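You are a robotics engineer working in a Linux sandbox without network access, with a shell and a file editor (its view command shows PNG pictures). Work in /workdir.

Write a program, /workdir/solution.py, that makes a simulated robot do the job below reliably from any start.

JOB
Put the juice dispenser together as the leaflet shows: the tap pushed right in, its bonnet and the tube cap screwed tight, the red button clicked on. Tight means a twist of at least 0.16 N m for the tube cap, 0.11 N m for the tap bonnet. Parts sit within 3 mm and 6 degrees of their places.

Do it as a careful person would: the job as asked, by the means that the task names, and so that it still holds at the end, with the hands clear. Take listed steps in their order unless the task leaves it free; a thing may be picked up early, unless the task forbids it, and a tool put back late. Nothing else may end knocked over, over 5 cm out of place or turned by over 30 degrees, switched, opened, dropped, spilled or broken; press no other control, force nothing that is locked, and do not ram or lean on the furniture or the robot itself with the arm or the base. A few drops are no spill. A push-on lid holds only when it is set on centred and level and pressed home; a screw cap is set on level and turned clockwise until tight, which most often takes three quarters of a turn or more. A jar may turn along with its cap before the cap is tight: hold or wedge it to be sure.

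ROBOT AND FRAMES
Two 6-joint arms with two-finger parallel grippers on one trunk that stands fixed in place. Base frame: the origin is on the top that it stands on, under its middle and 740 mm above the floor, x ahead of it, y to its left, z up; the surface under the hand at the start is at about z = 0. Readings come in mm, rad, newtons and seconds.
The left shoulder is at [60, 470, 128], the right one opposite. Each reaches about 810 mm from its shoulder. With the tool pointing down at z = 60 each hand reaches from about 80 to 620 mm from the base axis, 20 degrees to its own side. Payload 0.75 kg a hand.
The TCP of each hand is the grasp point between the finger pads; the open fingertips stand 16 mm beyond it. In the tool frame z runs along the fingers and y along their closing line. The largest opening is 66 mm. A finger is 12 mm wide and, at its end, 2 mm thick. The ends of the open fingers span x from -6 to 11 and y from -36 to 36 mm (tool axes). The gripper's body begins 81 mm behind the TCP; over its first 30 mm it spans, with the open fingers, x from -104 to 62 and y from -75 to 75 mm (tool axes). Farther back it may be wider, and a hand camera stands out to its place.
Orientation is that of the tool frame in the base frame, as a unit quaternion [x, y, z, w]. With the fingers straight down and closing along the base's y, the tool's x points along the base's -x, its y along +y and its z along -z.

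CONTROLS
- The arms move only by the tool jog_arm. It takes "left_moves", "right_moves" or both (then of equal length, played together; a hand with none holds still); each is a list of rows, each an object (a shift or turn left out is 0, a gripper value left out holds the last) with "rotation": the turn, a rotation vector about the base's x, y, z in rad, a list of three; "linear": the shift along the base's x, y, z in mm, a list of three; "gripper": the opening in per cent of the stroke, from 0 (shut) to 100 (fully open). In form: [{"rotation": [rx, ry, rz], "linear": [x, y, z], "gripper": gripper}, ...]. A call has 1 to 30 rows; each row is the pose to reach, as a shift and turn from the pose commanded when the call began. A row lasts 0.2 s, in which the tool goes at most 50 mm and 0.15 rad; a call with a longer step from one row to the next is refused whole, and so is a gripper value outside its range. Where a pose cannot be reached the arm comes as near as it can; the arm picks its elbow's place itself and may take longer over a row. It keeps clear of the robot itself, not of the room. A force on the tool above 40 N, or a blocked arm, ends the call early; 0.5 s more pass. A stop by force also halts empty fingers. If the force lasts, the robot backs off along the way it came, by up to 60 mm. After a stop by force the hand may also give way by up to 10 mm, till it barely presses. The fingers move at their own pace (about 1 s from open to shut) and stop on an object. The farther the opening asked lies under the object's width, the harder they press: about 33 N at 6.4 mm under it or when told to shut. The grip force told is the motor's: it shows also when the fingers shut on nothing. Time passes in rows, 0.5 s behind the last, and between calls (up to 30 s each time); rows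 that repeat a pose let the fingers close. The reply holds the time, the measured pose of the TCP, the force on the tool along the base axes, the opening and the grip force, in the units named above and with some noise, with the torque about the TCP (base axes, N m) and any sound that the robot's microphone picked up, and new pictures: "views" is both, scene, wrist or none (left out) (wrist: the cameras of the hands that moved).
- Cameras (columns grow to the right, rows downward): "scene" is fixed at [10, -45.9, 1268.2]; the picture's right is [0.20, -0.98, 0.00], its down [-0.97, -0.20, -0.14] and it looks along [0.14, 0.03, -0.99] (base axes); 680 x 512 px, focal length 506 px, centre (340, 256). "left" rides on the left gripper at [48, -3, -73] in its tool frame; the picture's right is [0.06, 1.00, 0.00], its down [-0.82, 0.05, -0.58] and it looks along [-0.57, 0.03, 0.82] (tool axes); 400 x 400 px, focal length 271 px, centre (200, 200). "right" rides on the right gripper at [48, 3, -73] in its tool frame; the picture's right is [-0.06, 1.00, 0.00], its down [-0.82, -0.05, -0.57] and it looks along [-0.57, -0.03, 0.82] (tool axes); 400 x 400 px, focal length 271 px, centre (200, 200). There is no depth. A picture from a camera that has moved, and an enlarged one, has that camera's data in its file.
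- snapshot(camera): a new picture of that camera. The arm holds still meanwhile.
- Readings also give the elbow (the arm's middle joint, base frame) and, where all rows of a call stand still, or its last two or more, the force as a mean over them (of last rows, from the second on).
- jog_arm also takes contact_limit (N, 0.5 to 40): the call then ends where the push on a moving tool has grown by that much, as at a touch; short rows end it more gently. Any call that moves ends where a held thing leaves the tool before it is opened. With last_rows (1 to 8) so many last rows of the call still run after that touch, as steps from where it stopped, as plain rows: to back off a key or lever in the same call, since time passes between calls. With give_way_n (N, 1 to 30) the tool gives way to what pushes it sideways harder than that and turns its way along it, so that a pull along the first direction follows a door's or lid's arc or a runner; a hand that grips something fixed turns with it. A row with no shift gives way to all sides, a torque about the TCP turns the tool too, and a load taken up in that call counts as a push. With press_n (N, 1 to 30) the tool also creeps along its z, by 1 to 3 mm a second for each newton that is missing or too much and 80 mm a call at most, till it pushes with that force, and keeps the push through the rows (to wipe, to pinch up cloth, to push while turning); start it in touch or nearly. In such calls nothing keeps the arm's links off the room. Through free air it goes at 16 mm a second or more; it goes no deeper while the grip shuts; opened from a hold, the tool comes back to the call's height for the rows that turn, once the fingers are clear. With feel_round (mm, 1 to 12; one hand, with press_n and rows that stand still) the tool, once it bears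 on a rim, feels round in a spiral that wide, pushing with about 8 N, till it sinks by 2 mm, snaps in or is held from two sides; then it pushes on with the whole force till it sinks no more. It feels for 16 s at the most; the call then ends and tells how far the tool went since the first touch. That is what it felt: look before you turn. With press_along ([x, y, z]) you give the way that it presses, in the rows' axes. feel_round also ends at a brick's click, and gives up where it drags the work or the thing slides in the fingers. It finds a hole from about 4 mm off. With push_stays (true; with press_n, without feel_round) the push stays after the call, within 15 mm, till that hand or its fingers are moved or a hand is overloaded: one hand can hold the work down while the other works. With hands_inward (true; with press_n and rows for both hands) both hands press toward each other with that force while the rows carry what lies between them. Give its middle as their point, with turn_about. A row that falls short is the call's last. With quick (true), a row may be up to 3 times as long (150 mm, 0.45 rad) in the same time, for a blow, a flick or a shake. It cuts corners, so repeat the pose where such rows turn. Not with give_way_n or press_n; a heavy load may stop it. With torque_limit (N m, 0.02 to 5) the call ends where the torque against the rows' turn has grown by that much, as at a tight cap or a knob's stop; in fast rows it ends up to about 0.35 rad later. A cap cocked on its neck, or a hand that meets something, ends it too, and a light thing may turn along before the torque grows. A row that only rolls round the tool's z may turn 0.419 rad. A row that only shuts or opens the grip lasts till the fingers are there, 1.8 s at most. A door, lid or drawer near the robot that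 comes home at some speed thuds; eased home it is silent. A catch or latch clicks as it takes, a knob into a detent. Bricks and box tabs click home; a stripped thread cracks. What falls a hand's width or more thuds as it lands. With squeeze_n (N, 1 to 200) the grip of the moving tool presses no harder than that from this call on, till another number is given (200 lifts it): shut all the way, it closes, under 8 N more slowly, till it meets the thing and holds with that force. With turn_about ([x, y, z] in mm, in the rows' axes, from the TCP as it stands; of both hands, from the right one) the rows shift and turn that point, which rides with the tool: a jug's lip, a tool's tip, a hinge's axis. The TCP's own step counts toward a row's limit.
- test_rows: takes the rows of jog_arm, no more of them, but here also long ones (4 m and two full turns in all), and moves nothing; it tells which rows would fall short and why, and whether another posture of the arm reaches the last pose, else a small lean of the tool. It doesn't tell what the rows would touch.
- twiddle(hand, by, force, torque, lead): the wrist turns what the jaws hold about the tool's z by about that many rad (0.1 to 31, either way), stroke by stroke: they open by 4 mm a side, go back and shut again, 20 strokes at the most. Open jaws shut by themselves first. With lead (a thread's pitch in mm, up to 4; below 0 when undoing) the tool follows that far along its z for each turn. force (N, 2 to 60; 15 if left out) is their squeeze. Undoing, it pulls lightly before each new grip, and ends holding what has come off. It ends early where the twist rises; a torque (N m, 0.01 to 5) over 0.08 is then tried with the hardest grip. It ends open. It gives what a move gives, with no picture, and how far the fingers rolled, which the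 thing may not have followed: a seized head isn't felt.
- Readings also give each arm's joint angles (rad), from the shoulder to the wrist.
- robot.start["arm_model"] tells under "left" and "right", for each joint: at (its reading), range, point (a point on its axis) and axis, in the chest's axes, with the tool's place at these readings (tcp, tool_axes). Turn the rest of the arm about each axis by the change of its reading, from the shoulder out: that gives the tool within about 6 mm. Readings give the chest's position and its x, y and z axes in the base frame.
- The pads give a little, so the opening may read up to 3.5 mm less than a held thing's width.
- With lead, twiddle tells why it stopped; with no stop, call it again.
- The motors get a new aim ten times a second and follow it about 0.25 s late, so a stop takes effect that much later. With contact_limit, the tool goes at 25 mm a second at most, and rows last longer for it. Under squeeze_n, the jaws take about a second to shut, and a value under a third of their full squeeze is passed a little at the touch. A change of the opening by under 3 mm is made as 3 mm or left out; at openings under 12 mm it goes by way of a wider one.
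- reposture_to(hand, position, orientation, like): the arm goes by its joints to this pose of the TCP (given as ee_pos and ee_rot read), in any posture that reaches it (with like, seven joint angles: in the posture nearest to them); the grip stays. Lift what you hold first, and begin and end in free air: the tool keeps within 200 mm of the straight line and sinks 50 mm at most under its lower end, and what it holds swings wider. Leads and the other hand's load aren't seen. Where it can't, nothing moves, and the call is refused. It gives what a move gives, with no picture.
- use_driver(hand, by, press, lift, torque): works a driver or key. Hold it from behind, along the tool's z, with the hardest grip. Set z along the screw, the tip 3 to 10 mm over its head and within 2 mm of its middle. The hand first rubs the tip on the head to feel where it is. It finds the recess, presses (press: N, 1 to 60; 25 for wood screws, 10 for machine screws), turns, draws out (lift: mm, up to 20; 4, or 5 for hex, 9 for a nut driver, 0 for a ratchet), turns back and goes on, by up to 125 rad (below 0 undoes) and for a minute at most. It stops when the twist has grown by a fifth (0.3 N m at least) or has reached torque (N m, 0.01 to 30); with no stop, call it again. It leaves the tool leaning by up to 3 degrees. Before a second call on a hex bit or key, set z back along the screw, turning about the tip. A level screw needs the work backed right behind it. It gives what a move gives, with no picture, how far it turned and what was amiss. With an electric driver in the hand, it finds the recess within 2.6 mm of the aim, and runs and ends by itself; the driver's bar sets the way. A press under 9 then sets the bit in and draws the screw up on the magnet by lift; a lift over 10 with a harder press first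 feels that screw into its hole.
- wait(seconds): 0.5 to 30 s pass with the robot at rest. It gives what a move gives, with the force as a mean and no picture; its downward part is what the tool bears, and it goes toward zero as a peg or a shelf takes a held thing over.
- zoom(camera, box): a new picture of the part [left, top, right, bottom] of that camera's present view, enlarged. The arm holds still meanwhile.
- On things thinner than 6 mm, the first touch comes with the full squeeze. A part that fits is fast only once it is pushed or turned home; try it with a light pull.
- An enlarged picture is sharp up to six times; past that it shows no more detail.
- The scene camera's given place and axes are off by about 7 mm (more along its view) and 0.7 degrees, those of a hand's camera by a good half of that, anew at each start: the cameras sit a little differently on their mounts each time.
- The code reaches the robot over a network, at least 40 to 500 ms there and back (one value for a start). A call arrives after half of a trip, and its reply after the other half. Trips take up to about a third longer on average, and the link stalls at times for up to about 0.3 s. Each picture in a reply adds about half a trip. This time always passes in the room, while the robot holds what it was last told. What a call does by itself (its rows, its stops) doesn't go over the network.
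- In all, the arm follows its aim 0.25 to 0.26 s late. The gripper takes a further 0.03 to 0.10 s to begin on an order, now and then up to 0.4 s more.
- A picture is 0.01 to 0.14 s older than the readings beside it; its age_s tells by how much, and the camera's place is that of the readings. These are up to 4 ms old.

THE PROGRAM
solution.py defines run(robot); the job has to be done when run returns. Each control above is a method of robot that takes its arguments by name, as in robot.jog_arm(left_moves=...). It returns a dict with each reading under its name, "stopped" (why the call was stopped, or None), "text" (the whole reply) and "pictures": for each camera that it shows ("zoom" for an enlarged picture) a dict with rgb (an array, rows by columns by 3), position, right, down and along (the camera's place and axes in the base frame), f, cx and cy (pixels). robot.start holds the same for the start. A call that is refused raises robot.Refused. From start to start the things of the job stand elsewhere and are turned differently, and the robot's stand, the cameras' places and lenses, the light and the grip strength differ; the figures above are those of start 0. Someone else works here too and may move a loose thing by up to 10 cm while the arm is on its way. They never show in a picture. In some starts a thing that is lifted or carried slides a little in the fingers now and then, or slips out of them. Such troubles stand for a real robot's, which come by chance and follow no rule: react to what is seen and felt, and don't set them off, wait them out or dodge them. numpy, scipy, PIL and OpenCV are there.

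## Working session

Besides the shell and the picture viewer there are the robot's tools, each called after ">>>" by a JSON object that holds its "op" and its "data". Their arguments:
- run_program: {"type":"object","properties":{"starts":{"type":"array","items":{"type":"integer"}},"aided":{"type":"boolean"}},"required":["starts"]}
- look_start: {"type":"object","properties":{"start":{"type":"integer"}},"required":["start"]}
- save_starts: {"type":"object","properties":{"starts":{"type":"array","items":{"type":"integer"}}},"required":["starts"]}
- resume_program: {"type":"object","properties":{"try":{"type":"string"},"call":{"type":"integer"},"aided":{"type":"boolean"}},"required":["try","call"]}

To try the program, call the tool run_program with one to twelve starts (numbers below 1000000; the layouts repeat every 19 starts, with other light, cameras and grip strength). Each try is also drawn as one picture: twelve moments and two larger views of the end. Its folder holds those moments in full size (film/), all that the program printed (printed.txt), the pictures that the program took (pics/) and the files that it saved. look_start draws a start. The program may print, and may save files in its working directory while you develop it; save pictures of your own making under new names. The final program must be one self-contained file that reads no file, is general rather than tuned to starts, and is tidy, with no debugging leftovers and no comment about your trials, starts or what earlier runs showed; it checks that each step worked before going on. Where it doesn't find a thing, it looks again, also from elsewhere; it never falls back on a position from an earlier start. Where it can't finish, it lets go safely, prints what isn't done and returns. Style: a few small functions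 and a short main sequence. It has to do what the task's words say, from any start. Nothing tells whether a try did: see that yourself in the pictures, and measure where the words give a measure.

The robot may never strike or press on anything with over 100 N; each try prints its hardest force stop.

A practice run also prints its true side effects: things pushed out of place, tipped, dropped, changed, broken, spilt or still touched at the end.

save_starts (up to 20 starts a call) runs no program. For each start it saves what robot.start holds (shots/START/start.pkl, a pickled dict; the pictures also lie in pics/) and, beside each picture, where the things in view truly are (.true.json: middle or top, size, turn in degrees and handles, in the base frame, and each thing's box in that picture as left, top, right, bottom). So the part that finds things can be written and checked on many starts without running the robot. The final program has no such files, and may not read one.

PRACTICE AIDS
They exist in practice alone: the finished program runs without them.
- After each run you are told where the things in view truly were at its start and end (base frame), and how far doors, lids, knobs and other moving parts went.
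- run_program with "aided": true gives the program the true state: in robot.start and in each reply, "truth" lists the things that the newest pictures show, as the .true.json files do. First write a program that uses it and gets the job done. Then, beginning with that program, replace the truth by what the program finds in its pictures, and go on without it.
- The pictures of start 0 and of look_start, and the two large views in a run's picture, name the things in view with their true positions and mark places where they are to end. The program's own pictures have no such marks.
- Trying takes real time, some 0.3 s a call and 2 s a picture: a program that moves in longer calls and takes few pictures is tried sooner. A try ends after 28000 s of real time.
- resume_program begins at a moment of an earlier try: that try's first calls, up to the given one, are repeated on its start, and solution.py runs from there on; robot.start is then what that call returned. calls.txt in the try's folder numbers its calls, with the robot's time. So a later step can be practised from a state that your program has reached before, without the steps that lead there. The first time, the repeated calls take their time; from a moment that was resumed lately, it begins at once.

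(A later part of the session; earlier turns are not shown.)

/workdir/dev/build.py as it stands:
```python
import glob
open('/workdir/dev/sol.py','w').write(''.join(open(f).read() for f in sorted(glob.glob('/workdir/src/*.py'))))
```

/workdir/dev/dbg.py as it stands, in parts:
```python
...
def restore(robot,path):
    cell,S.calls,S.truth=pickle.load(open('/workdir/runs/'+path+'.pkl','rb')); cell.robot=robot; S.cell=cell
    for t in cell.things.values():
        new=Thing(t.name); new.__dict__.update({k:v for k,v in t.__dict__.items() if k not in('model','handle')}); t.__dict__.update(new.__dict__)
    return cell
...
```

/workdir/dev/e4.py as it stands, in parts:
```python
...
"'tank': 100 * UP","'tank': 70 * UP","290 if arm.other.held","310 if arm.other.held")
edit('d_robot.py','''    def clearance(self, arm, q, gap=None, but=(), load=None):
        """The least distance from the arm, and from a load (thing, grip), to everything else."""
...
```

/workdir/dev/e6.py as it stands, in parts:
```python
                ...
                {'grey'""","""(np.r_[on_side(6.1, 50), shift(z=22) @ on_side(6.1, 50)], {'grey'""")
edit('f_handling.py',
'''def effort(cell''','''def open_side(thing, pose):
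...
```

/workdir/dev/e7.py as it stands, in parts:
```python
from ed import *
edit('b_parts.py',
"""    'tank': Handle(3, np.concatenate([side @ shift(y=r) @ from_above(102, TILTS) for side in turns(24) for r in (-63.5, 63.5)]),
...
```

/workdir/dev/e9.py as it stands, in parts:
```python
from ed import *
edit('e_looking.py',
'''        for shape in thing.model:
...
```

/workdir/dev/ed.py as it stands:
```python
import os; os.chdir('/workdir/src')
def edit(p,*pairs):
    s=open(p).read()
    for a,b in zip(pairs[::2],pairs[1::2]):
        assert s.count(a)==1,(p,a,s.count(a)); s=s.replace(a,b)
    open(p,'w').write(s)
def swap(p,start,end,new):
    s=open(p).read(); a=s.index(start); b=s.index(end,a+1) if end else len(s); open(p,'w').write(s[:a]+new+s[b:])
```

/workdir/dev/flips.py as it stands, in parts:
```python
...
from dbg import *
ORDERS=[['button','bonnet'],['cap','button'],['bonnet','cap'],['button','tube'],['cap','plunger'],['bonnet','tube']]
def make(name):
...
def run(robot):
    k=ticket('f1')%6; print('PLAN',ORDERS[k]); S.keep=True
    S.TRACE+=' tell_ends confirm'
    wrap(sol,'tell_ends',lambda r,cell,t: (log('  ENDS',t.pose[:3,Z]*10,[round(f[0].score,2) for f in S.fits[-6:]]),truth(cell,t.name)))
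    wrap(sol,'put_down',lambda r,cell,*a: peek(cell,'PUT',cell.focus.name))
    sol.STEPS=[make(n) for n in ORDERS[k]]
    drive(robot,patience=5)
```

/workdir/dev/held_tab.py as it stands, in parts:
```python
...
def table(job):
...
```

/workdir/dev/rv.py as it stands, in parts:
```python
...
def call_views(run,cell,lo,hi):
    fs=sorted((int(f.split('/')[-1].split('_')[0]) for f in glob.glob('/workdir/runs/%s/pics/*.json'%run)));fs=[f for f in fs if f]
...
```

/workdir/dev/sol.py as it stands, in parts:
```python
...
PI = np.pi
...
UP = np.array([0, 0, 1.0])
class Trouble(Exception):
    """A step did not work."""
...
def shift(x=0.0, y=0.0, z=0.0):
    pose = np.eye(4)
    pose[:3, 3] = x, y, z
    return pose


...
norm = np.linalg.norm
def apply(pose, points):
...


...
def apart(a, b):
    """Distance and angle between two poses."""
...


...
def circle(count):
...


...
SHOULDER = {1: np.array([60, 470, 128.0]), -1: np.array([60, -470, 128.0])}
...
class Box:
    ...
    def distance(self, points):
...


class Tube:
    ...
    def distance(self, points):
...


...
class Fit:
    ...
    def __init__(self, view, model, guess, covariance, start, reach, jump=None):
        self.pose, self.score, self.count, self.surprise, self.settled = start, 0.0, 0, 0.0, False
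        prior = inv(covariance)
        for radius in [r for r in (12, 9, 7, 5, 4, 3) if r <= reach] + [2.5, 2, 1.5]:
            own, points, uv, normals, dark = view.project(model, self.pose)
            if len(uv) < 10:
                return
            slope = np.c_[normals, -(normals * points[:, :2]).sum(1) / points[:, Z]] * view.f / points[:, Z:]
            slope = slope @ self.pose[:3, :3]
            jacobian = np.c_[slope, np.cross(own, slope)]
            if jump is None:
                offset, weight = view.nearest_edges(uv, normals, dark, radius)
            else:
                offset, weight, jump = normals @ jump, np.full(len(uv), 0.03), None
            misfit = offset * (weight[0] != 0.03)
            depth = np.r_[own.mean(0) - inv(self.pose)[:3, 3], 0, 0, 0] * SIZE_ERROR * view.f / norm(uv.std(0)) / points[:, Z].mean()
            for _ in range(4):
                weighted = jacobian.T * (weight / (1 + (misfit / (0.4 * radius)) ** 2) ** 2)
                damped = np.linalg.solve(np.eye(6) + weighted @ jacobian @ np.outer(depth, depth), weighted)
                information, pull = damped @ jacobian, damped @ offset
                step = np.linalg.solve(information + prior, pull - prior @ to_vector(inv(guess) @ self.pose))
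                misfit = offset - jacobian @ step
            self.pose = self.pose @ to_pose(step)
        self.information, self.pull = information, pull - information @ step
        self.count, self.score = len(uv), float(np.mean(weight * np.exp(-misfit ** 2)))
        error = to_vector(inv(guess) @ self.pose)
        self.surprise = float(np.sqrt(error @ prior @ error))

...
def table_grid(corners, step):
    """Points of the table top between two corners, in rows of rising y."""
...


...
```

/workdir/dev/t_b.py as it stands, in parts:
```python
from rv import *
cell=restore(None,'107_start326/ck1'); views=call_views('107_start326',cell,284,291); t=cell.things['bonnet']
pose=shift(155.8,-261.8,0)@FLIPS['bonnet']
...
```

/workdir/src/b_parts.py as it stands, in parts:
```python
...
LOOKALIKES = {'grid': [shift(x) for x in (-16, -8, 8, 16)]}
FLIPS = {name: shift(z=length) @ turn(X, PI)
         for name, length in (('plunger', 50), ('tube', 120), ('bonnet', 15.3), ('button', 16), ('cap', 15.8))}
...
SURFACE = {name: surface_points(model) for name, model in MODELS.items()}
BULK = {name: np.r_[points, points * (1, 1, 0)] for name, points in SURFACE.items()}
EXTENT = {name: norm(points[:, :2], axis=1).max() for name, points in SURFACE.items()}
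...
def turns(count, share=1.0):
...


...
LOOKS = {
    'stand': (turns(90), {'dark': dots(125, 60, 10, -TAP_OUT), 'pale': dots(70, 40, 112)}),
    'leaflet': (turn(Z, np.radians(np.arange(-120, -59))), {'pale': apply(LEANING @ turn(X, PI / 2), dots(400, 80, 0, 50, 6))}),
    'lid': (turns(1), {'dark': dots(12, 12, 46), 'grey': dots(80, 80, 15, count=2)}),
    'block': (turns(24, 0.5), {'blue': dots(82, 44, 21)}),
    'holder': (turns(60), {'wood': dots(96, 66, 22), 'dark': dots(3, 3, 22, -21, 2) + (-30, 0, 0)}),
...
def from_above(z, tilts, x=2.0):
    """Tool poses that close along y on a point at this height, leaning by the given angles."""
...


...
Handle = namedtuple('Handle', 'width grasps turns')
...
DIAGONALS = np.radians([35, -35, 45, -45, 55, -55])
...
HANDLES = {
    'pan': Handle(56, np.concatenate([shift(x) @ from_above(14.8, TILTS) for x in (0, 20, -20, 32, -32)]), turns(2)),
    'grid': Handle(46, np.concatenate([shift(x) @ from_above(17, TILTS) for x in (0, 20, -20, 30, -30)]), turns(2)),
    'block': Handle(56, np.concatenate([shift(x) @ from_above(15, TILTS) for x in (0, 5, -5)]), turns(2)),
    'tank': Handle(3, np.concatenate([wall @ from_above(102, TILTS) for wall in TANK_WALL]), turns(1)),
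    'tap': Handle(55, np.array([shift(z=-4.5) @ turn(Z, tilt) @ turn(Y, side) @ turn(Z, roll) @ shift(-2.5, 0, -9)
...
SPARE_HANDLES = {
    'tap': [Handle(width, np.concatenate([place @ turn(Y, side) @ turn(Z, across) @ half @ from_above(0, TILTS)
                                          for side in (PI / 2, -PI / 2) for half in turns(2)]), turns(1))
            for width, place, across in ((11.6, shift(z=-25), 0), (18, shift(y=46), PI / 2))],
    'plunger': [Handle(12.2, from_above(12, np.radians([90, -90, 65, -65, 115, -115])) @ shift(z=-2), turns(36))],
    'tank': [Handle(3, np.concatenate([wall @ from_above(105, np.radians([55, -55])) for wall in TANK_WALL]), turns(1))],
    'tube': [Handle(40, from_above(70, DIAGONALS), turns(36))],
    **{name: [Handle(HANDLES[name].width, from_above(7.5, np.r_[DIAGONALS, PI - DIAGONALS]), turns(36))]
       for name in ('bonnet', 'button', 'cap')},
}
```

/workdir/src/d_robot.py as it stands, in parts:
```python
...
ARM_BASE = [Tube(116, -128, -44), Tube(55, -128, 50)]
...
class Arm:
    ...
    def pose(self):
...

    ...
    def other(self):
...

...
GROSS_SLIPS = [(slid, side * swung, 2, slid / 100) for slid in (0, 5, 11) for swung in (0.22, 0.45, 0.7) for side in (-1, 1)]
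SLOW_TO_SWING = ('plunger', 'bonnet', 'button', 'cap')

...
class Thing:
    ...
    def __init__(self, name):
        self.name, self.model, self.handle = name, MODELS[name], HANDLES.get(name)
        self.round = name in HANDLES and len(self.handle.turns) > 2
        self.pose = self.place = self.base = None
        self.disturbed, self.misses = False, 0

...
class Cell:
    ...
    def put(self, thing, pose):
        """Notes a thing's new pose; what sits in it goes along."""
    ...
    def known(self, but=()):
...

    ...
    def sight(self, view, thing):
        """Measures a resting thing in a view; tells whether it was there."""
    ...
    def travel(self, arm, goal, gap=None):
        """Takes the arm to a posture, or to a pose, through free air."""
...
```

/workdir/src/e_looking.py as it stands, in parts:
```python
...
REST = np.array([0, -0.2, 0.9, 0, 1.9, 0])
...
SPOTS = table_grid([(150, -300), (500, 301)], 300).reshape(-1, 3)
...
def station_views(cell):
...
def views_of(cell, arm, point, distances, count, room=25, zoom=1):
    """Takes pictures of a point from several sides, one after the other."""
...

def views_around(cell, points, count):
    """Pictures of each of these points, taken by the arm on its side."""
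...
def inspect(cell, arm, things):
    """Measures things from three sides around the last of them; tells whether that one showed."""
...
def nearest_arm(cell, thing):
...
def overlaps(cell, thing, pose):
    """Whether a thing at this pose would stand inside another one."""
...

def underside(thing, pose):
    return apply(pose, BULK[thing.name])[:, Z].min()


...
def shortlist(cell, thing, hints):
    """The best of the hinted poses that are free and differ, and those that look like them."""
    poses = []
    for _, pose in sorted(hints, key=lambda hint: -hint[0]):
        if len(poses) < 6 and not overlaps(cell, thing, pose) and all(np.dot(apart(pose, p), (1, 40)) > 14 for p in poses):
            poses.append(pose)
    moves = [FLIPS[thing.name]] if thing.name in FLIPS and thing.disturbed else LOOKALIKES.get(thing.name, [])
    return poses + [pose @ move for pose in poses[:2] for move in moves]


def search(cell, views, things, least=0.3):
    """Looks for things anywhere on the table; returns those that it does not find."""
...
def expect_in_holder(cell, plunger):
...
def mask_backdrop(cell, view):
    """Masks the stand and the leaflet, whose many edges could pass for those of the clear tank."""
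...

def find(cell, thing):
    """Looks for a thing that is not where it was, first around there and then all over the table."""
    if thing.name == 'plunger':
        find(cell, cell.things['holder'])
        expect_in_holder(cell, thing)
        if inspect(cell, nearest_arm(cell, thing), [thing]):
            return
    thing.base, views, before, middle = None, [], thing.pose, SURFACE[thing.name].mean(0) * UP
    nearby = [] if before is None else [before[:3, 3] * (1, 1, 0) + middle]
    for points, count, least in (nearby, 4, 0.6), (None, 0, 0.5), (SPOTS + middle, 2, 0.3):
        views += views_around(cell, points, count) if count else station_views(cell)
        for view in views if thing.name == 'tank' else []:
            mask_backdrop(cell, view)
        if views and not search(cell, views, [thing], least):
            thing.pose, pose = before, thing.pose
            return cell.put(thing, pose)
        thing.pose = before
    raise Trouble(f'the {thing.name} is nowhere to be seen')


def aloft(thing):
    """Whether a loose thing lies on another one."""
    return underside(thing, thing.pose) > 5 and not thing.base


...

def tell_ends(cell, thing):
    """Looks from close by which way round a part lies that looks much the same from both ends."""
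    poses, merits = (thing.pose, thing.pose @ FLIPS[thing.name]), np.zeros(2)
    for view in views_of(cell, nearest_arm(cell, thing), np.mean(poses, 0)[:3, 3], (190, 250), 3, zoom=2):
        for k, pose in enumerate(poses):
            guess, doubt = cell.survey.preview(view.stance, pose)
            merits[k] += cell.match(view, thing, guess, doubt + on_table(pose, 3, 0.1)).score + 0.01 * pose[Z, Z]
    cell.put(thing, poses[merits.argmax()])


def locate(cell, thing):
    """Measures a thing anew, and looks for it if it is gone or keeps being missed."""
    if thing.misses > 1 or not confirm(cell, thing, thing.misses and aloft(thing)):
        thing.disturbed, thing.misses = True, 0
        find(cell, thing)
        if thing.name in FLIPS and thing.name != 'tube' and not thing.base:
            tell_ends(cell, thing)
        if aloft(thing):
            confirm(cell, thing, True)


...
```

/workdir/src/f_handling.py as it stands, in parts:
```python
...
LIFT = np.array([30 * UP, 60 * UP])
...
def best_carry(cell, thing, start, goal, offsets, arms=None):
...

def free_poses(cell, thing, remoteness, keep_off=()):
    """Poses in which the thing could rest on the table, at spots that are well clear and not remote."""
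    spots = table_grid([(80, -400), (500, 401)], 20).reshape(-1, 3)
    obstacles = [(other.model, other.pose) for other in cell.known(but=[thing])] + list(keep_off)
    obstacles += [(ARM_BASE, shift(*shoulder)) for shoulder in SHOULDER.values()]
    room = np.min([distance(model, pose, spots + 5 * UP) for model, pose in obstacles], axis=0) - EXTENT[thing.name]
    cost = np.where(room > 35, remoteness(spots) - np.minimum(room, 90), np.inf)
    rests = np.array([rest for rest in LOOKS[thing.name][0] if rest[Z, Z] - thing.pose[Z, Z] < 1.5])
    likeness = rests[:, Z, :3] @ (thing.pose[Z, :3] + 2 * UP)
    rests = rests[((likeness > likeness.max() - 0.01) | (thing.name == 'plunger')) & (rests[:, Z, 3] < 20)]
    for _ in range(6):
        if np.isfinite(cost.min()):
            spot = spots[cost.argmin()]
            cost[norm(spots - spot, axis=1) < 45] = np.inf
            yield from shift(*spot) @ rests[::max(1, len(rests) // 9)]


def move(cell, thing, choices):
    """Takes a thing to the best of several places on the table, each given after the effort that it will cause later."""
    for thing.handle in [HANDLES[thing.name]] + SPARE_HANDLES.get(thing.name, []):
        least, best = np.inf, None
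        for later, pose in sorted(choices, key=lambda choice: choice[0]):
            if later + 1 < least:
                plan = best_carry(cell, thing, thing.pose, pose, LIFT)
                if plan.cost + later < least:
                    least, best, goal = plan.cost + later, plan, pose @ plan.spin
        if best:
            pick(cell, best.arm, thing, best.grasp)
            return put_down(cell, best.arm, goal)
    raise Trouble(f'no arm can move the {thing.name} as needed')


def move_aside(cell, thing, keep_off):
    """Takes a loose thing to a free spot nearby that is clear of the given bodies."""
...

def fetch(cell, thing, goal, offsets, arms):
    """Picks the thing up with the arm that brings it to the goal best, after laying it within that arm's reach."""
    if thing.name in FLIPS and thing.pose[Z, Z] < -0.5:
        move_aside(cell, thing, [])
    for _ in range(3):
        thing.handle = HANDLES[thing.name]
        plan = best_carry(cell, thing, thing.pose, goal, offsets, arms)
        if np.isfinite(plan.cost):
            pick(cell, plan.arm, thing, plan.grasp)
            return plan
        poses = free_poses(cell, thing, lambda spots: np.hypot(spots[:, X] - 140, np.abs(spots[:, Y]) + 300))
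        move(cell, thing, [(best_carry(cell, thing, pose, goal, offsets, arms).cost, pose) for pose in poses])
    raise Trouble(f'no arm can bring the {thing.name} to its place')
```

```bash
cd /workdir/dev; export PYTHONPATH=.:$PYTHONPATH; python3 - <<'E'
from ed import *
swap('e_looking.py','def tell_ends(','def locate(','')
edit('e_looking.py',"""        if thing.name in FLIPS and thing.name != 'tube' and not thing.base:
            tell_ends(cell, thing)
""","",
"""        if len(poses) < 6 and not overlaps(cell, thing, pose) and all(np.dot(apart(pose, p), (1, 40)) > 14 for p in poses):
            poses.append(pose)
""","""        if len(poses) < 6 and all(np.dot(apart(pose, other), (1, 40)) > 14 for other in poses):
            if not overlaps(cell, thing, pose) and all(norm(middle_of(thing, pose) - p) > 35 for p in thing.ruled_out):
                poses.append(pose)
""",
"""def underside(thing, pose):""","""def middle_of(thing, pose):
    points = apply(pose, BULK[thing.name])
    return (points.min(0) + points.max(0)) / 2


def underside(thing, pose):""")
swap('e_looking.py','def find(','def aloft(','''def look_closely(cell, thing):
    """Looks from close by which way up a round part lies, and tells whether it is really there."""
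    arm, middle, count = nearest_arm(cell, thing), middle_of(thing, thing.pose), len(cell.survey.sightings)
    views = list(views_of(cell, arm, middle, (190, 250), 3, zoom=1 if thing.name == 'tube' else 2))
    cell.travel(arm, REST)
    if not views or not search(cell, views, [thing], 0.15) and all(cell.sight(view, thing) for view in views):
        return True
    thing.ruled_out.append(middle)
    del cell.survey.sightings[count:]
    return False


def find(cell, thing):
    """Looks for a thing that is not where it was, first around there and then all over the table."""
    if thing.name == 'plunger':
        find(cell, cell.things['holder'])
        expect_in_holder(cell, thing)
        if inspect(cell, nearest_arm(cell, thing), [thing]):
            return
    thing.base, thing.ruled_out, views, before, middle = None, [], [], thing.pose, SURFACE[thing.name].mean(0) * UP
    nearby = [] if before is None else [before[:3, 3] * (1, 1, 0) + middle]
    for points, count, least in (nearby, 4, 0.6), (None, 0, 0.5), (SPOTS + middle, 2, 0.3):
        views += views_around(cell, points, count) if count else station_views(cell)
        for view in views if thing.name == 'tank' else []:
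            mask_backdrop(cell, view)
        for _ in range(3):
            if search(cell, views, [thing], 0.7 * least if thing.name in FLIPS else least):
                break
            if thing.name not in FLIPS or look_closely(cell, thing):
                thing.pose, pose = before, thing.pose
                return cell.put(thing, pose)
        thing.pose = before
    raise Trouble(f'the {thing.name} is nowhere to be seen')


''')
swap('f_handling.py','def free_poses(','def move(','''def free_spots(cell, thing, remoteness, keep_off=()):
    """Spots of the table that are well clear for the thing and not remote."""
    spots = table_grid([(80, -400), (500, 401)], 20).reshape(-1, 3)
    obstacles = [(other.model, other.pose) for other in cell.known(but=[thing])] + list(keep_off)
    obstacles += [(ARM_BASE, shift(*shoulder)) for shoulder in SHOULDER.values()]
    room = np.min([distance(model, pose, spots + 5 * UP) for model, pose in obstacles], axis=0) - EXTENT[thing.name]
    cost = np.where(room > 35, remoteness(spots) - np.minimum(room, 90), np.inf)
    for _ in range(6):
        if np.isfinite(cost.min()):
            spot = spots[cost.argmin()]
            cost[norm(spots - spot, axis=1) < 45] = np.inf
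            yield shift(*spot)


def free_poses(cell, thing, remoteness, keep_off=()):
    """Poses in which the thing could rest on free spots."""
    rests = LOOKS[thing.name][0]
    likeness = rests[:, Z, :3] @ (thing.pose[Z, :3] + 2 * UP)
    rests = rests[((likeness > likeness.max() - 0.01) | (thing.name == 'plunger')) & (rests[:, Z, 3] < 20)]
    return [spot @ rest for spot in free_spots(cell, thing, remoteness, keep_off) for rest in rests[::max(1, len(rests) // 9)]]


''')
edit('f_handling.py',"""    if thing.name in FLIPS and thing.pose[Z, Z] < -0.5:
        move_aside(cell, thing, [])
""","""    for _ in range(4):
        if thing.name in CAPS and thing.pose[Z, Z] < 0.5:
            turn_up(cell, thing)
""",
"def fetch(",'''def turn_up(cell, thing):
    """Rights a fallen cap by a quarter turn, or else takes it to where there is room for that."""
    thing.handle = SPARE_HANDLES[thing.name][0]
    rests = [rest for rest in (*LOOKS[thing.name][0][::9], FLIPS[thing.name]) if -0.5 < rest[Z, Z] - thing.pose[Z, Z] < 1.5]
    spots = free_spots(cell, thing, lambda spots: np.hypot(spots[:, X] - 250, np.abs(spots[:, Y]) - 170) / 3)
    move(cell, thing, [(5 - 5 * rest[Z, Z] + min(best_carry(cell, thing, spot @ rest, spot, LIFT).cost, 9), spot @ rest)
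                       for spot in spots for rest in rests])


def fetch(''')
edit('b_parts.py',"""    **{name: [Handle(HANDLES[name].width, from_above(7.5, np.r_[DIAGONALS, PI - DIAGONALS]), turns(36))]
       for name in ('bonnet', 'button', 'cap')},""","""    **{name: [Handle(HANDLES[name].width, from_above(7.5, np.r_[DIAGONALS, PI - DIAGONALS, circle(4)]), turns(36))] for name in CAPS},""",
"FLIPS = {name","CAPS = ('bonnet', 'button', 'cap')\nFLIPS = {name")
edit('d_robot.py',"SLOW_TO_SWING = ('plunger', 'bonnet', 'button', 'cap')","SLOW_TO_SWING = ('plunger', *CAPS)")
E
cd /workdir/dev; python3 build.py; sed -i "s/ticket('f1')%6/ticket('f2')%8/; s/tell_ends confirm/look_closely confirm turn_up/; s/wrap(sol,'tell_ends',lambda r,cell,t: (log('  ENDS',t.pose\[:3,Z\]\*10,.*/wrap(sol,'look_closely',lambda r,cell,t: (log('  ENDS',r and t.pose[:3,Z]*10),truth(cell,t.name)))/; s/\['bonnet','tube'\]\]/['bonnet','tube'],['tube','bonnet'],['plunger','cap']]/" flips.py; cp flips.py ../solution.py; python3 -c "import flips"
```

```text
(no output)
```

>>> {"op": "run_program", "data": {"starts": [324,325,326,327,328,329,330,331], "aided": true}}

```text
start 324: the program ran to its end; ended at 41 s after 28 calls; force stops 0; side effects: none; picture: runs/108_start324/film.png
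truly, at the start (base frame, mm): dispenser stand middle [365.0, -35.0, 74.0], turned -77.0 degrees; drip pan middle [178.0, -92.0, 8.0], turned -72.0 degrees; drip grid middle [167.0, 119.0, 11.0], turned 57.0 degrees; cooling block middle [127.0, 285.0, 11.0], turned 170.0 degrees; juice tank middle [380.0, 291.0, 60.0], turned 95.0 degrees; tap body middle [178.0, -371.0, 12.0], turned 89.0 degrees; valve plunger middle [249.0, -340.0, 35.0], turned -90.0 degrees; ice tube middle [410.0, -194.0, 60.0], turned -65.0 degrees; tank lid middle [418.0, -360.0, 24.0], turned 101.0 degrees; tap bonnet middle [278.0, -176.0, 8.0], turned -70.0 degrees; tap button middle [98.0, -336.0, 8.0], turned -157.0 degrees; tube cap middle [340.0, -190.0, 8.0], turned -90.0 degrees; tap holder middle [270.0, -305.0, 14.0], turned -90.0 degrees; leaflet middle [624.0, -321.0, 133.0], turned -90.0 degrees
truly, at the end (base frame, mm): dispenser stand middle [365.0, -35.0, 74.0], turned -77.0 degrees; drip pan middle [178.0, -92.0, 8.0], turned -72.0 degrees; drip grid middle [167.0, 119.0, 11.0], turned 57.0 degrees; cooling block middle [127.0, 285.0, 11.0], turned 170.0 degrees; juice tank middle [380.0, 291.0, 60.0], turned 95.0 degrees; tap body middle [178.0, -371.0, 12.0], turned 89.0 degrees; valve plunger middle [249.0, -340.0, 35.0], turned -90.0 degrees; ice tube middle [410.0, -194.0, 60.0], turned -65.0 degrees; tank lid middle [418.0, -360.0, 24.0], turned 101.0 degrees; tap bonnet middle [278.0, -176.0, 8.0], turned -70.0 degrees; tap button middle [98.0, -336.0, 8.0], turned -157.0 degrees; tube cap middle [340.0, -190.0, 8.0], turned -90.0 degrees
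PLAN ['cap', 'button']
CRASH 299, in shortlist
    if not overlaps(cell, thing, pose) and all(norm(middle_of(thing, pose) - p) > 35 for p in thing.ruled_out):
                                                                                              ^^^^^^^^^^^^^^^
AttributeError: 'Thing' object has no attribute 'ruled_out'

start 325: the program ran to its end; ended at 42 s after 28 calls; force stops 0; side effects: none; picture: runs/108_start325/film.png
truly, at the start (base frame, mm): dispenser stand middle [373.0, 45.0, 74.0], turned 95.0 degrees; drip pan middle [213.0, 259.0, 8.0], turned -30.0 degrees; drip grid middle [426.0, 453.0, 11.0], turned 128.0 degrees; cooling block middle [275.0, 420.0, 11.0], turned 26.0 degrees; juice tank middle [425.0, 252.0, 60.0], turned 43.0 degrees; tap body middle [75.0, -295.0, 12.0], turned -84.0 degrees; valve plunger middle [179.0, -186.0, 35.0], turned -94.0 degrees; ice tube middle [469.0, -140.0, 60.0], turned 11.0 degrees; tank lid middle [392.0, -323.0, 24.0], turned -11.0 degrees; tap bonnet middle [309.0, -100.0, 8.0], turned 16.0 degrees; tap button middle [250.0, -328.0, 8.0], turned -68.0 degrees; tube cap middle [397.0, -89.0, 8.0], turned 92.0 degrees; tap holder middle [202.0, -152.0, 14.0], turned -94.0 degrees; leaflet middle [619.0, -216.0, 133.0], turned -88.0 degrees
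truly, at the end (base frame, mm): dispenser stand middle [373.0, 45.0, 74.0], turned 95.0 degrees; drip pan middle [213.0, 259.0, 8.0], turned -30.0 degrees; drip grid middle [426.0, 453.0, 11.0], turned 128.0 degrees; cooling block middle [275.0, 420.0, 11.0], turned 26.0 degrees; juice tank middle [425.0, 252.0, 60.0], turned 43.0 degrees; tap body middle [75.0, -295.0, 12.0], turned -84.0 degrees; valve plunger middle [179.0, -186.0, 35.0], turned -94.0 degrees; ice tube middle [469.0, -140.0, 60.0], turned 11.0 degrees; tank lid middle [392.0, -323.0, 24.0], turned -11.0 degrees; tap bonnet middle [309.0, -100.0, 8.0], turned 16.0 degrees; tap button middle [250.0, -328.0, 8.0], turned -68.0 degrees; tube cap middle [397.0, -89.0, 8.0], turned 92.0 degrees
PLAN ['bonnet', 'cap']
CRASH 299, in shortlist
    if not overlaps(cell, thing, pose) and all(norm(middle_of(thing, pose) - p) > 35 for p in thing.ruled_out):
                                                                                              ^^^^^^^^^^^^^^^
AttributeError: 'Thing' object has no attribute 'ruled_out'

start 326: the program ran to its end; ended at 43 s after 28 calls; force stops 0; side effects: none; picture: runs/108_start326/film.png
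truly, at the start (base frame, mm): dispenser stand middle [339.0, 7.0, 74.0], turned 96.0 degrees; drip pan middle [345.0, 457.0, 8.0], turned 34.0 degrees; drip grid middle [269.0, 258.0, 11.0], turned 147.0 degrees; cooling block middle [218.0, 457.0, 11.0], turned 135.0 degrees; juice tank middle [517.0, 222.0, 60.0], turned 47.0 degrees; tap body middle [86.0, -99.0, 12.0], turned -109.0 degrees; valve plunger middle [247.0, -249.0, 35.0], turned -85.0 degrees; ice tube middle [440.0, -158.0, 60.0], turned -175.0 degrees; tank lid middle [396.0, -374.0, 24.0], turned -4.0 degrees; tap bonnet middle [170.0, -171.0, 8.0], turned -52.0 degrees; tube cap middle [387.0, -258.0, 8.0], turned -176.0 degrees; tap holder middle [265.0, -213.0, 14.0], turned -85.0 degrees; leaflet middle [629.0, -250.0, 133.0], turned -90.0 degrees
truly, at the end (base frame, mm): dispenser stand middle [339.0, 7.0, 74.0], turned 96.0 degrees; drip pan middle [345.0, 457.0, 8.0], turned 34.0 degrees; drip grid middle [269.0, 258.0, 11.0], turned 147.0 degrees; cooling block middle [218.0, 457.0, 11.0], turned 135.0 degrees; juice tank middle [517.0, 222.0, 60.0], turned 47.0 degrees; tap body middle [86.0, -99.0, 12.0], turned -109.0 degrees; valve plunger middle [247.0, -249.0, 35.0], turned -85.0 degrees; ice tube middle [440.0, -158.0, 60.0], turned -175.0 degrees; tank lid middle [396.0, -374.0, 24.0], turned -4.0 degrees; tap bonnet middle [170.0, -171.0, 8.0], turned -52.0 degrees; tap button middle [153.0, -333.0, 8.0], turned 81.0 degrees; tube cap middle [387.0, -258.0, 8.0], turned -176.0 degrees
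PLAN ['bonnet', 'tube']
CRASH 299, in shortlist
    if not overlaps(cell, thing, pose) and all(norm(middle_of(thing, pose) - p) > 35 for p in thing.ruled_out):
                                                                                              ^^^^^^^^^^^^^^^
AttributeError: 'Thing' object has no attribute 'ruled_out'

start 327: the program ran to its end; ended at 42 s after 28 calls; force stops 0; side effects: none; picture: runs/108_start327/film.png
truly, at the start (base frame, mm): dispenser stand middle [368.0, -1.0, 74.0], turned -88.0 degrees; drip pan middle [385.0, 202.0, 8.0], turned 166.0 degrees; drip grid middle [227.0, 157.0, 11.0], turned 66.0 degrees; cooling block middle [277.0, 345.0, 11.0], turned -179.0 degrees; juice tank middle [602.0, 241.0, 60.0], turned 60.0 degrees; tap body middle [175.0, -41.0, 12.0], turned -152.0 degrees; valve plunger middle [221.0, -271.0, 35.0], turned -77.0 degrees; ice tube middle [456.0, -172.0, 60.0], turned -8.0 degrees; tank lid middle [398.0, -418.0, 24.0], turned 69.0 degrees; tap bonnet middle [331.0, -133.0, 8.0], turned 47.0 degrees; tap button middle [165.0, -341.0, 8.0], turned 96.0 degrees; tube cap middle [338.0, -248.0, 8.0], turned 111.0 degrees; tap holder middle [234.0, -232.0, 14.0], turned -77.0 degrees
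truly, at the end (base frame, mm): dispenser stand middle [368.0, -1.0, 74.0], turned -88.0 degrees; drip pan middle [385.0, 202.0, 8.0], turned 166.0 degrees; drip grid middle [227.0, 157.0, 11.0], turned 66.0 degrees; cooling block middle [277.0, 345.0, 11.0], turned -179.0 degrees; juice tank middle [602.0, 241.0, 60.0], turned 60.0 degrees; tap body middle [175.0, -41.0, 12.0], turned -152.0 degrees; valve plunger middle [221.0, -271.0, 35.0], turned -77.0 degrees; ice tube middle [456.0, -172.0, 60.0], turned -8.0 degrees; tank lid middle [398.0, -418.0, 24.0], turned 69.0 degrees; tap bonnet middle [331.0, -133.0, 8.0], turned 47.0 degrees; tap button middle [165.0, -341.0, 8.0], turned 96.0 degrees; tube cap middle [338.0, -248.0, 8.0], turned 111.0 degrees
PLAN ['plunger', 'cap']
CRASH 299, in shortlist
    if not overlaps(cell, thing, pose) and all(norm(middle_of(thing, pose) - p) > 35 for p in thing.ruled_out):
                                                                                              ^^^^^^^^^^^^^^^
AttributeError: 'Thing' object has no attribute 'ruled_out'

start 328: the program ran to its end; ended at 42 s after 28 calls; force stops 0; side effects: none; picture: runs/108_start328/film.png
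truly, at the start (base frame, mm): dispenser stand middle [384.0, 0.0, 74.0], turned -87.0 degrees; drip pan middle [146.0, 101.0, 8.0], turned 57.0 degrees; drip grid middle [179.0, 314.0, 11.0], turned 144.0 degrees; cooling block middle [450.0, 429.0, 11.0], turned 3.0 degrees; juice tank middle [413.0, 243.0, 60.0], turned 47.0 degrees; tap body middle [277.0, -440.0, 12.0], turned -134.0 degrees; valve plunger middle [270.0, -291.0, 35.0], turned -79.0 degrees; ice tube middle [423.0, -146.0, 60.0], turned -16.0 degrees; tank lid middle [433.0, -276.0, 24.0], turned -87.0 degrees; tap bonnet middle [211.0, -121.0, 8.0], turned -15.0 degrees; tap button middle [86.0, -204.0, 8.0], turned 114.0 degrees; tube cap middle [327.0, -131.0, 8.0], turned -19.0 degrees; tap holder middle [284.0, -252.0, 14.0], turned -79.0 degrees; leaflet middle [619.0, -336.0, 133.0], turned -89.0 degrees
truly, at the end (base frame, mm): dispenser stand middle [384.0, 0.0, 74.0], turned -87.0 degrees; drip pan middle [146.0, 101.0, 8.0], turned 57.0 degrees; drip grid middle [179.0, 314.0, 11.0], turned 144.0 degrees; cooling block middle [450.0, 429.0, 11.0], turned 3.0 degrees; juice tank middle [413.0, 243.0, 60.0], turned 47.0 degrees; tap body middle [277.0, -440.0, 12.0], turned -134.0 degrees; valve plunger middle [270.0, -291.0, 35.0], turned -79.0 degrees; ice tube middle [423.0, -146.0, 60.0], turned -16.0 degrees; tank lid middle [433.0, -276.0, 24.0], turned -87.0 degrees; tap bonnet middle [211.0, -121.0, 8.0], turned -15.0 degrees; tap button middle [86.0, -204.0, 8.0], turned 114.0 degrees; tube cap middle [327.0, -131.0, 8.0], turned -19.0 degrees
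PLAN ['button', 'tube']
CRASH 299, in shortlist
    if not overlaps(cell, thing, pose) and all(norm(middle_of(thing, pose) - p) > 35 for p in thing.ruled_out):
                                                                                              ^^^^^^^^^^^^^^^
AttributeError: 'Thing' object has no attribute 'ruled_out'

start 329: the program ran to its end; ended at 48 s after 28 calls; force stops 0; side effects: none; picture: runs/108_start329/film.png
truly, at the start (base frame, mm): dispenser stand middle [375.0, -3.0, 74.0], turned -79.0 degrees; drip pan middle [200.0, 200.0, 8.0], turned -69.0 degrees; drip grid middle [447.0, 391.0, 11.0], turned 180.0 degrees; cooling block middle [233.0, 351.0, 11.0], turned -156.0 degrees; juice tank middle [532.0, 216.0, 60.0], turned 139.0 degrees; tap body middle [282.0, -165.0, 12.0], turned -162.0 degrees; valve plunger middle [192.0, -297.0, 35.0], turned -91.0 degrees; ice tube middle [429.0, -166.0, 60.0], turned -76.0 degrees; tank lid middle [370.0, -319.0, 24.0], turned 90.0 degrees; tap bonnet middle [198.0, -127.0, 8.0], turned 69.0 degrees; tap button middle [173.0, -385.0, 8.0], turned 147.0 degrees; tube cap middle [354.0, -155.0, 8.0], turned -79.0 degrees; tap holder middle [213.0, -262.0, 14.0], turned -91.0 degrees; leaflet middle [627.0, -265.0, 133.0], turned -91.0 degrees
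truly, at the end (base frame, mm): dispenser stand middle [375.0, -3.0, 74.0], turned -79.0 degrees; drip pan middle [200.0, 200.0, 8.0], turned -69.0 degrees; drip grid middle [447.0, 391.0, 11.0], turned 180.0 degrees; cooling block middle [233.0, 351.0, 11.0], turned -156.0 degrees; juice tank middle [532.0, 216.0, 60.0], turned 139.0 degrees; tap body middle [282.0, -165.0, 12.0], turned -162.0 degrees; valve plunger middle [192.0, -297.0, 35.0], turned -91.0 degrees; ice tube middle [429.0, -166.0, 60.0], turned -76.0 degrees; tank lid middle [370.0, -319.0, 24.0], turned 90.0 degrees; tap bonnet middle [198.0, -127.0, 8.0], turned 69.0 degrees; tap button middle [173.0, -385.0, 8.0], turned 147.0 degrees; tube cap middle [354.0, -155.0, 8.0], turned -79.0 degrees
PLAN ['tube', 'bonnet']
CRASH 299, in shortlist
    if not overlaps(cell, thing, pose) and all(norm(middle_of(thing, pose) - p) > 35 for p in thing.ruled_out):
                                                                                              ^^^^^^^^^^^^^^^
AttributeError: 'Thing' object has no attribute 'ruled_out'

start 330: the program ran to its end; ended at 40 s after 28 calls; force stops 0; side effects: none; picture: runs/108_start330/film.png
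truly, at the start (base frame, mm): dispenser stand middle [285.0, -23.0, 74.0], turned 87.0 degrees; drip pan middle [302.0, 156.0, 8.0], turned -53.0 degrees; drip grid middle [153.0, 356.0, 11.0], turned -97.0 degrees; cooling block middle [79.0, 166.0, 11.0], turned -172.0 degrees; juice tank middle [363.0, 329.0, 60.0], turned -54.0 degrees; tap body middle [44.0, -154.0, 12.0], turned 56.0 degrees; valve plunger middle [205.0, -348.0, 35.0], turned -93.0 degrees; ice tube middle [483.0, -41.0, 60.0], turned 28.0 degrees; tank lid middle [367.0, -323.0, 24.0], turned 78.0 degrees; tap bonnet middle [167.0, -177.0, 8.0], turned -76.0 degrees; tap button middle [244.0, -478.0, 8.0], turned 111.0 degrees; tube cap middle [359.0, -176.0, 8.0], turned -59.0 degrees; leaflet middle [575.0, -320.0, 133.0], turned -92.0 degrees; tap holder middle [227.0, -314.0, 14.0], turned -93.0 degrees
truly, at the end (base frame, mm): dispenser stand middle [285.0, -23.0, 74.0], turned 87.0 degrees; drip pan middle [302.0, 156.0, 8.0], turned -53.0 degrees; drip grid middle [153.0, 356.0, 11.0], turned -97.0 degrees; cooling block middle [79.0, 166.0, 11.0], turned -172.0 degrees; juice tank middle [363.0, 329.0, 60.0], turned -54.0 degrees; tap body middle [44.0, -154.0, 12.0], turned 56.0 degrees; valve plunger middle [205.0, -348.0, 35.0], turned -93.0 degrees; ice tube middle [483.0, -41.0, 60.0], turned 28.0 degrees; tank lid middle [367.0, -323.0, 24.0], turned 78.0 degrees; tap bonnet middle [167.0, -177.0, 8.0], turned -76.0 degrees; tap button middle [244.0, -478.0, 8.0], turned 111.0 degrees; tube cap middle [359.0, -176.0, 8.0], turned -59.0 degrees
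PLAN ['cap', 'plunger']
CRASH 299, in shortlist
    if not overlaps(cell, thing, pose) and all(norm(middle_of(thing, pose) - p) > 35 for p in thing.ruled_out):
                                                                                              ^^^^^^^^^^^^^^^
AttributeError: 'Thing' object has no attribute 'ruled_out'

start 331: the program ran to its end; ended at 43 s after 28 calls; force stops 0; side effects: none; picture: runs/108_start331/film.png
truly, at the start (base frame, mm): dispenser stand middle [387.0, -1.0, 74.0], turned -92.0 degrees; drip pan middle [230.0, 147.0, 8.0], turned -90.0 degrees; drip grid middle [375.0, 187.0, 11.0], turned 0.0 degrees; cooling block middle [255.0, 479.0, 11.0], turned 39.0 degrees; juice tank middle [524.0, 222.0, 60.0], turned 177.0 degrees; tap body middle [57.0, -245.0, 12.0], turned -13.0 degrees; valve plunger middle [254.0, -345.0, 35.0], turned -86.0 degrees; ice tube middle [440.0, -129.0, 60.0], turned -34.0 degrees; tank lid middle [420.0, -281.0, 24.0], turned -79.0 degrees; tap bonnet middle [81.0, -106.0, 8.0], turned 111.0 degrees; tap button middle [184.0, -347.0, 8.0], turned -151.0 degrees; tube cap middle [260.0, -176.0, 8.0], turned 144.0 degrees; tap holder middle [272.0, -309.0, 14.0], turned -86.0 degrees; leaflet middle [627.0, -260.0, 133.0], turned -90.0 degrees
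truly, at the end (base frame, mm): dispenser stand middle [387.0, -1.0, 74.0], turned -92.0 degrees; drip pan middle [230.0, 147.0, 8.0], turned -90.0 degrees; drip grid middle [375.0, 187.0, 11.0], turned 0.0 degrees; cooling block middle [255.0, 479.0, 11.0], turned 39.0 degrees; juice tank middle [524.0, 222.0, 60.0], turned 177.0 degrees; tap body middle [57.0, -245.0, 12.0], turned -13.0 degrees; valve plunger middle [254.0, -345.0, 35.0], turned -86.0 degrees; ice tube middle [440.0, -129.0, 60.0], turned -34.0 degrees; tank lid middle [420.0, -281.0, 24.0], turned -79.0 degrees; tap bonnet middle [81.0, -106.0, 8.0], turned 111.0 degrees; tap button middle [184.0, -347.0, 8.0], turned -151.0 degrees; tube cap middle [260.0, -176.0, 8.0], turned 144.0 degrees
PLAN ['button', 'bonnet']
CRASH 299, in shortlist
    if not overlaps(cell, thing, pose) and all(norm(middle_of(thing, pose) - p) > 35 for p in thing.ruled_out):
                                                                                              ^^^^^^^^^^^^^^^
AttributeError: 'Thing' object has no attribute 'ruled_out'
```

```bash
cd /workdir/dev; export PYTHONPATH=.:$PYTHONPATH; python3 - <<'E'
from ed import *
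edit('d_robot.py',"self.disturbed, self.misses = False, 0","self.disturbed, self.misses, self.ruled_out = False, 0, []")
E
cd /workdir/dev; python3 build.py; cat > t_u.py <<'E'
from rv import *
import re
def pick(cell,arm,t,g): print('   pick',arm.name,'lean %.0f'%np.degrees(np.arccos(-(t.pose@g)[2,2]))); arm.tmp=t
def put_down(cell,arm,pose): arm.tmp.pose=pose; print('   put',pose[:3,3],pose[:3,2])
sol.pick,sol.put_down=pick,put_down
for run,name in ('107_start328','button'),('107_start325','bonnet'):
    cell=restore(None,run+'/ck2'); t=cell.things[name]; print(t.pose[:3,3],t.pose[:3,2])
    for k in range(4):
        if t.pose[2,2]<.5:
            t0=time.time()
            try: turn_up(cell,t)
            except Trouble as e: print(e); break
            print(time.time()-t0)
for run,name,lo,hi in ('107_start324','bonnet',95,131),('107_start326','bonnet',245,283):
    cell=restore(None,run+'/ck0'); t=cell.things[name]; t.disturbed=True; views=call_views(run,cell,lo,hi)
    for k in range(4):
        t0=time.time()
        if search(cell,views,[t],.35): print('missing'); break
        print(middle_of(t,t.pose),t.pose[:3,2],time.time()-t0); t.ruled_out.append(middle_of(t,t.pose))
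print(search(cell,[],[t]))
E
python3 t_u.py
```

```text
[  55.4 -352.9   16. ] [-0. -0. -1.]
no arm can move the button as needed
[ 395.3 -204.9   12.6] [1. 0. 0.]
   pick right lean 0
   put [132.1 141.4  16.5] [ 1.  -0.2  0. ]
36.4497709274292
   pick left lean 48
   put [100. 180.   0.] [0. 0. 1.]
40.25646662712097
[  45.8 -252.3    7.4] [-0. -0. -1.] 8.001237630844116
[155.4 -78.9  18.3] [ 0.9  0.3 -0. ] 6.781438827514648
[193.5 -99.6  22.9] [-0.9 -0.5 -0. ] 5.916885852813721
[408.4 282.3  20.3] [1. 0. 0.] 5.066022157669067
[ 155.6 -262.4    7.4] [-0.  0. -1.] 6.678831338882446
[304.8 457.4  23.2] [ 0.6 -0.8  0. ] 5.231590747833252
[340.6 478.6  29. ] [ 0.7 -0.8 -0. ] 4.522231817245483
missing
[<sol.Thing object at 0x7fdc18ac4870>]
```

```bash
cd /workdir/dev; sed -i "s/ticket('f2')%8/ticket('f3')%8/" flips.py; cp flips.py ../solution.py
```

```text
(no output)
```

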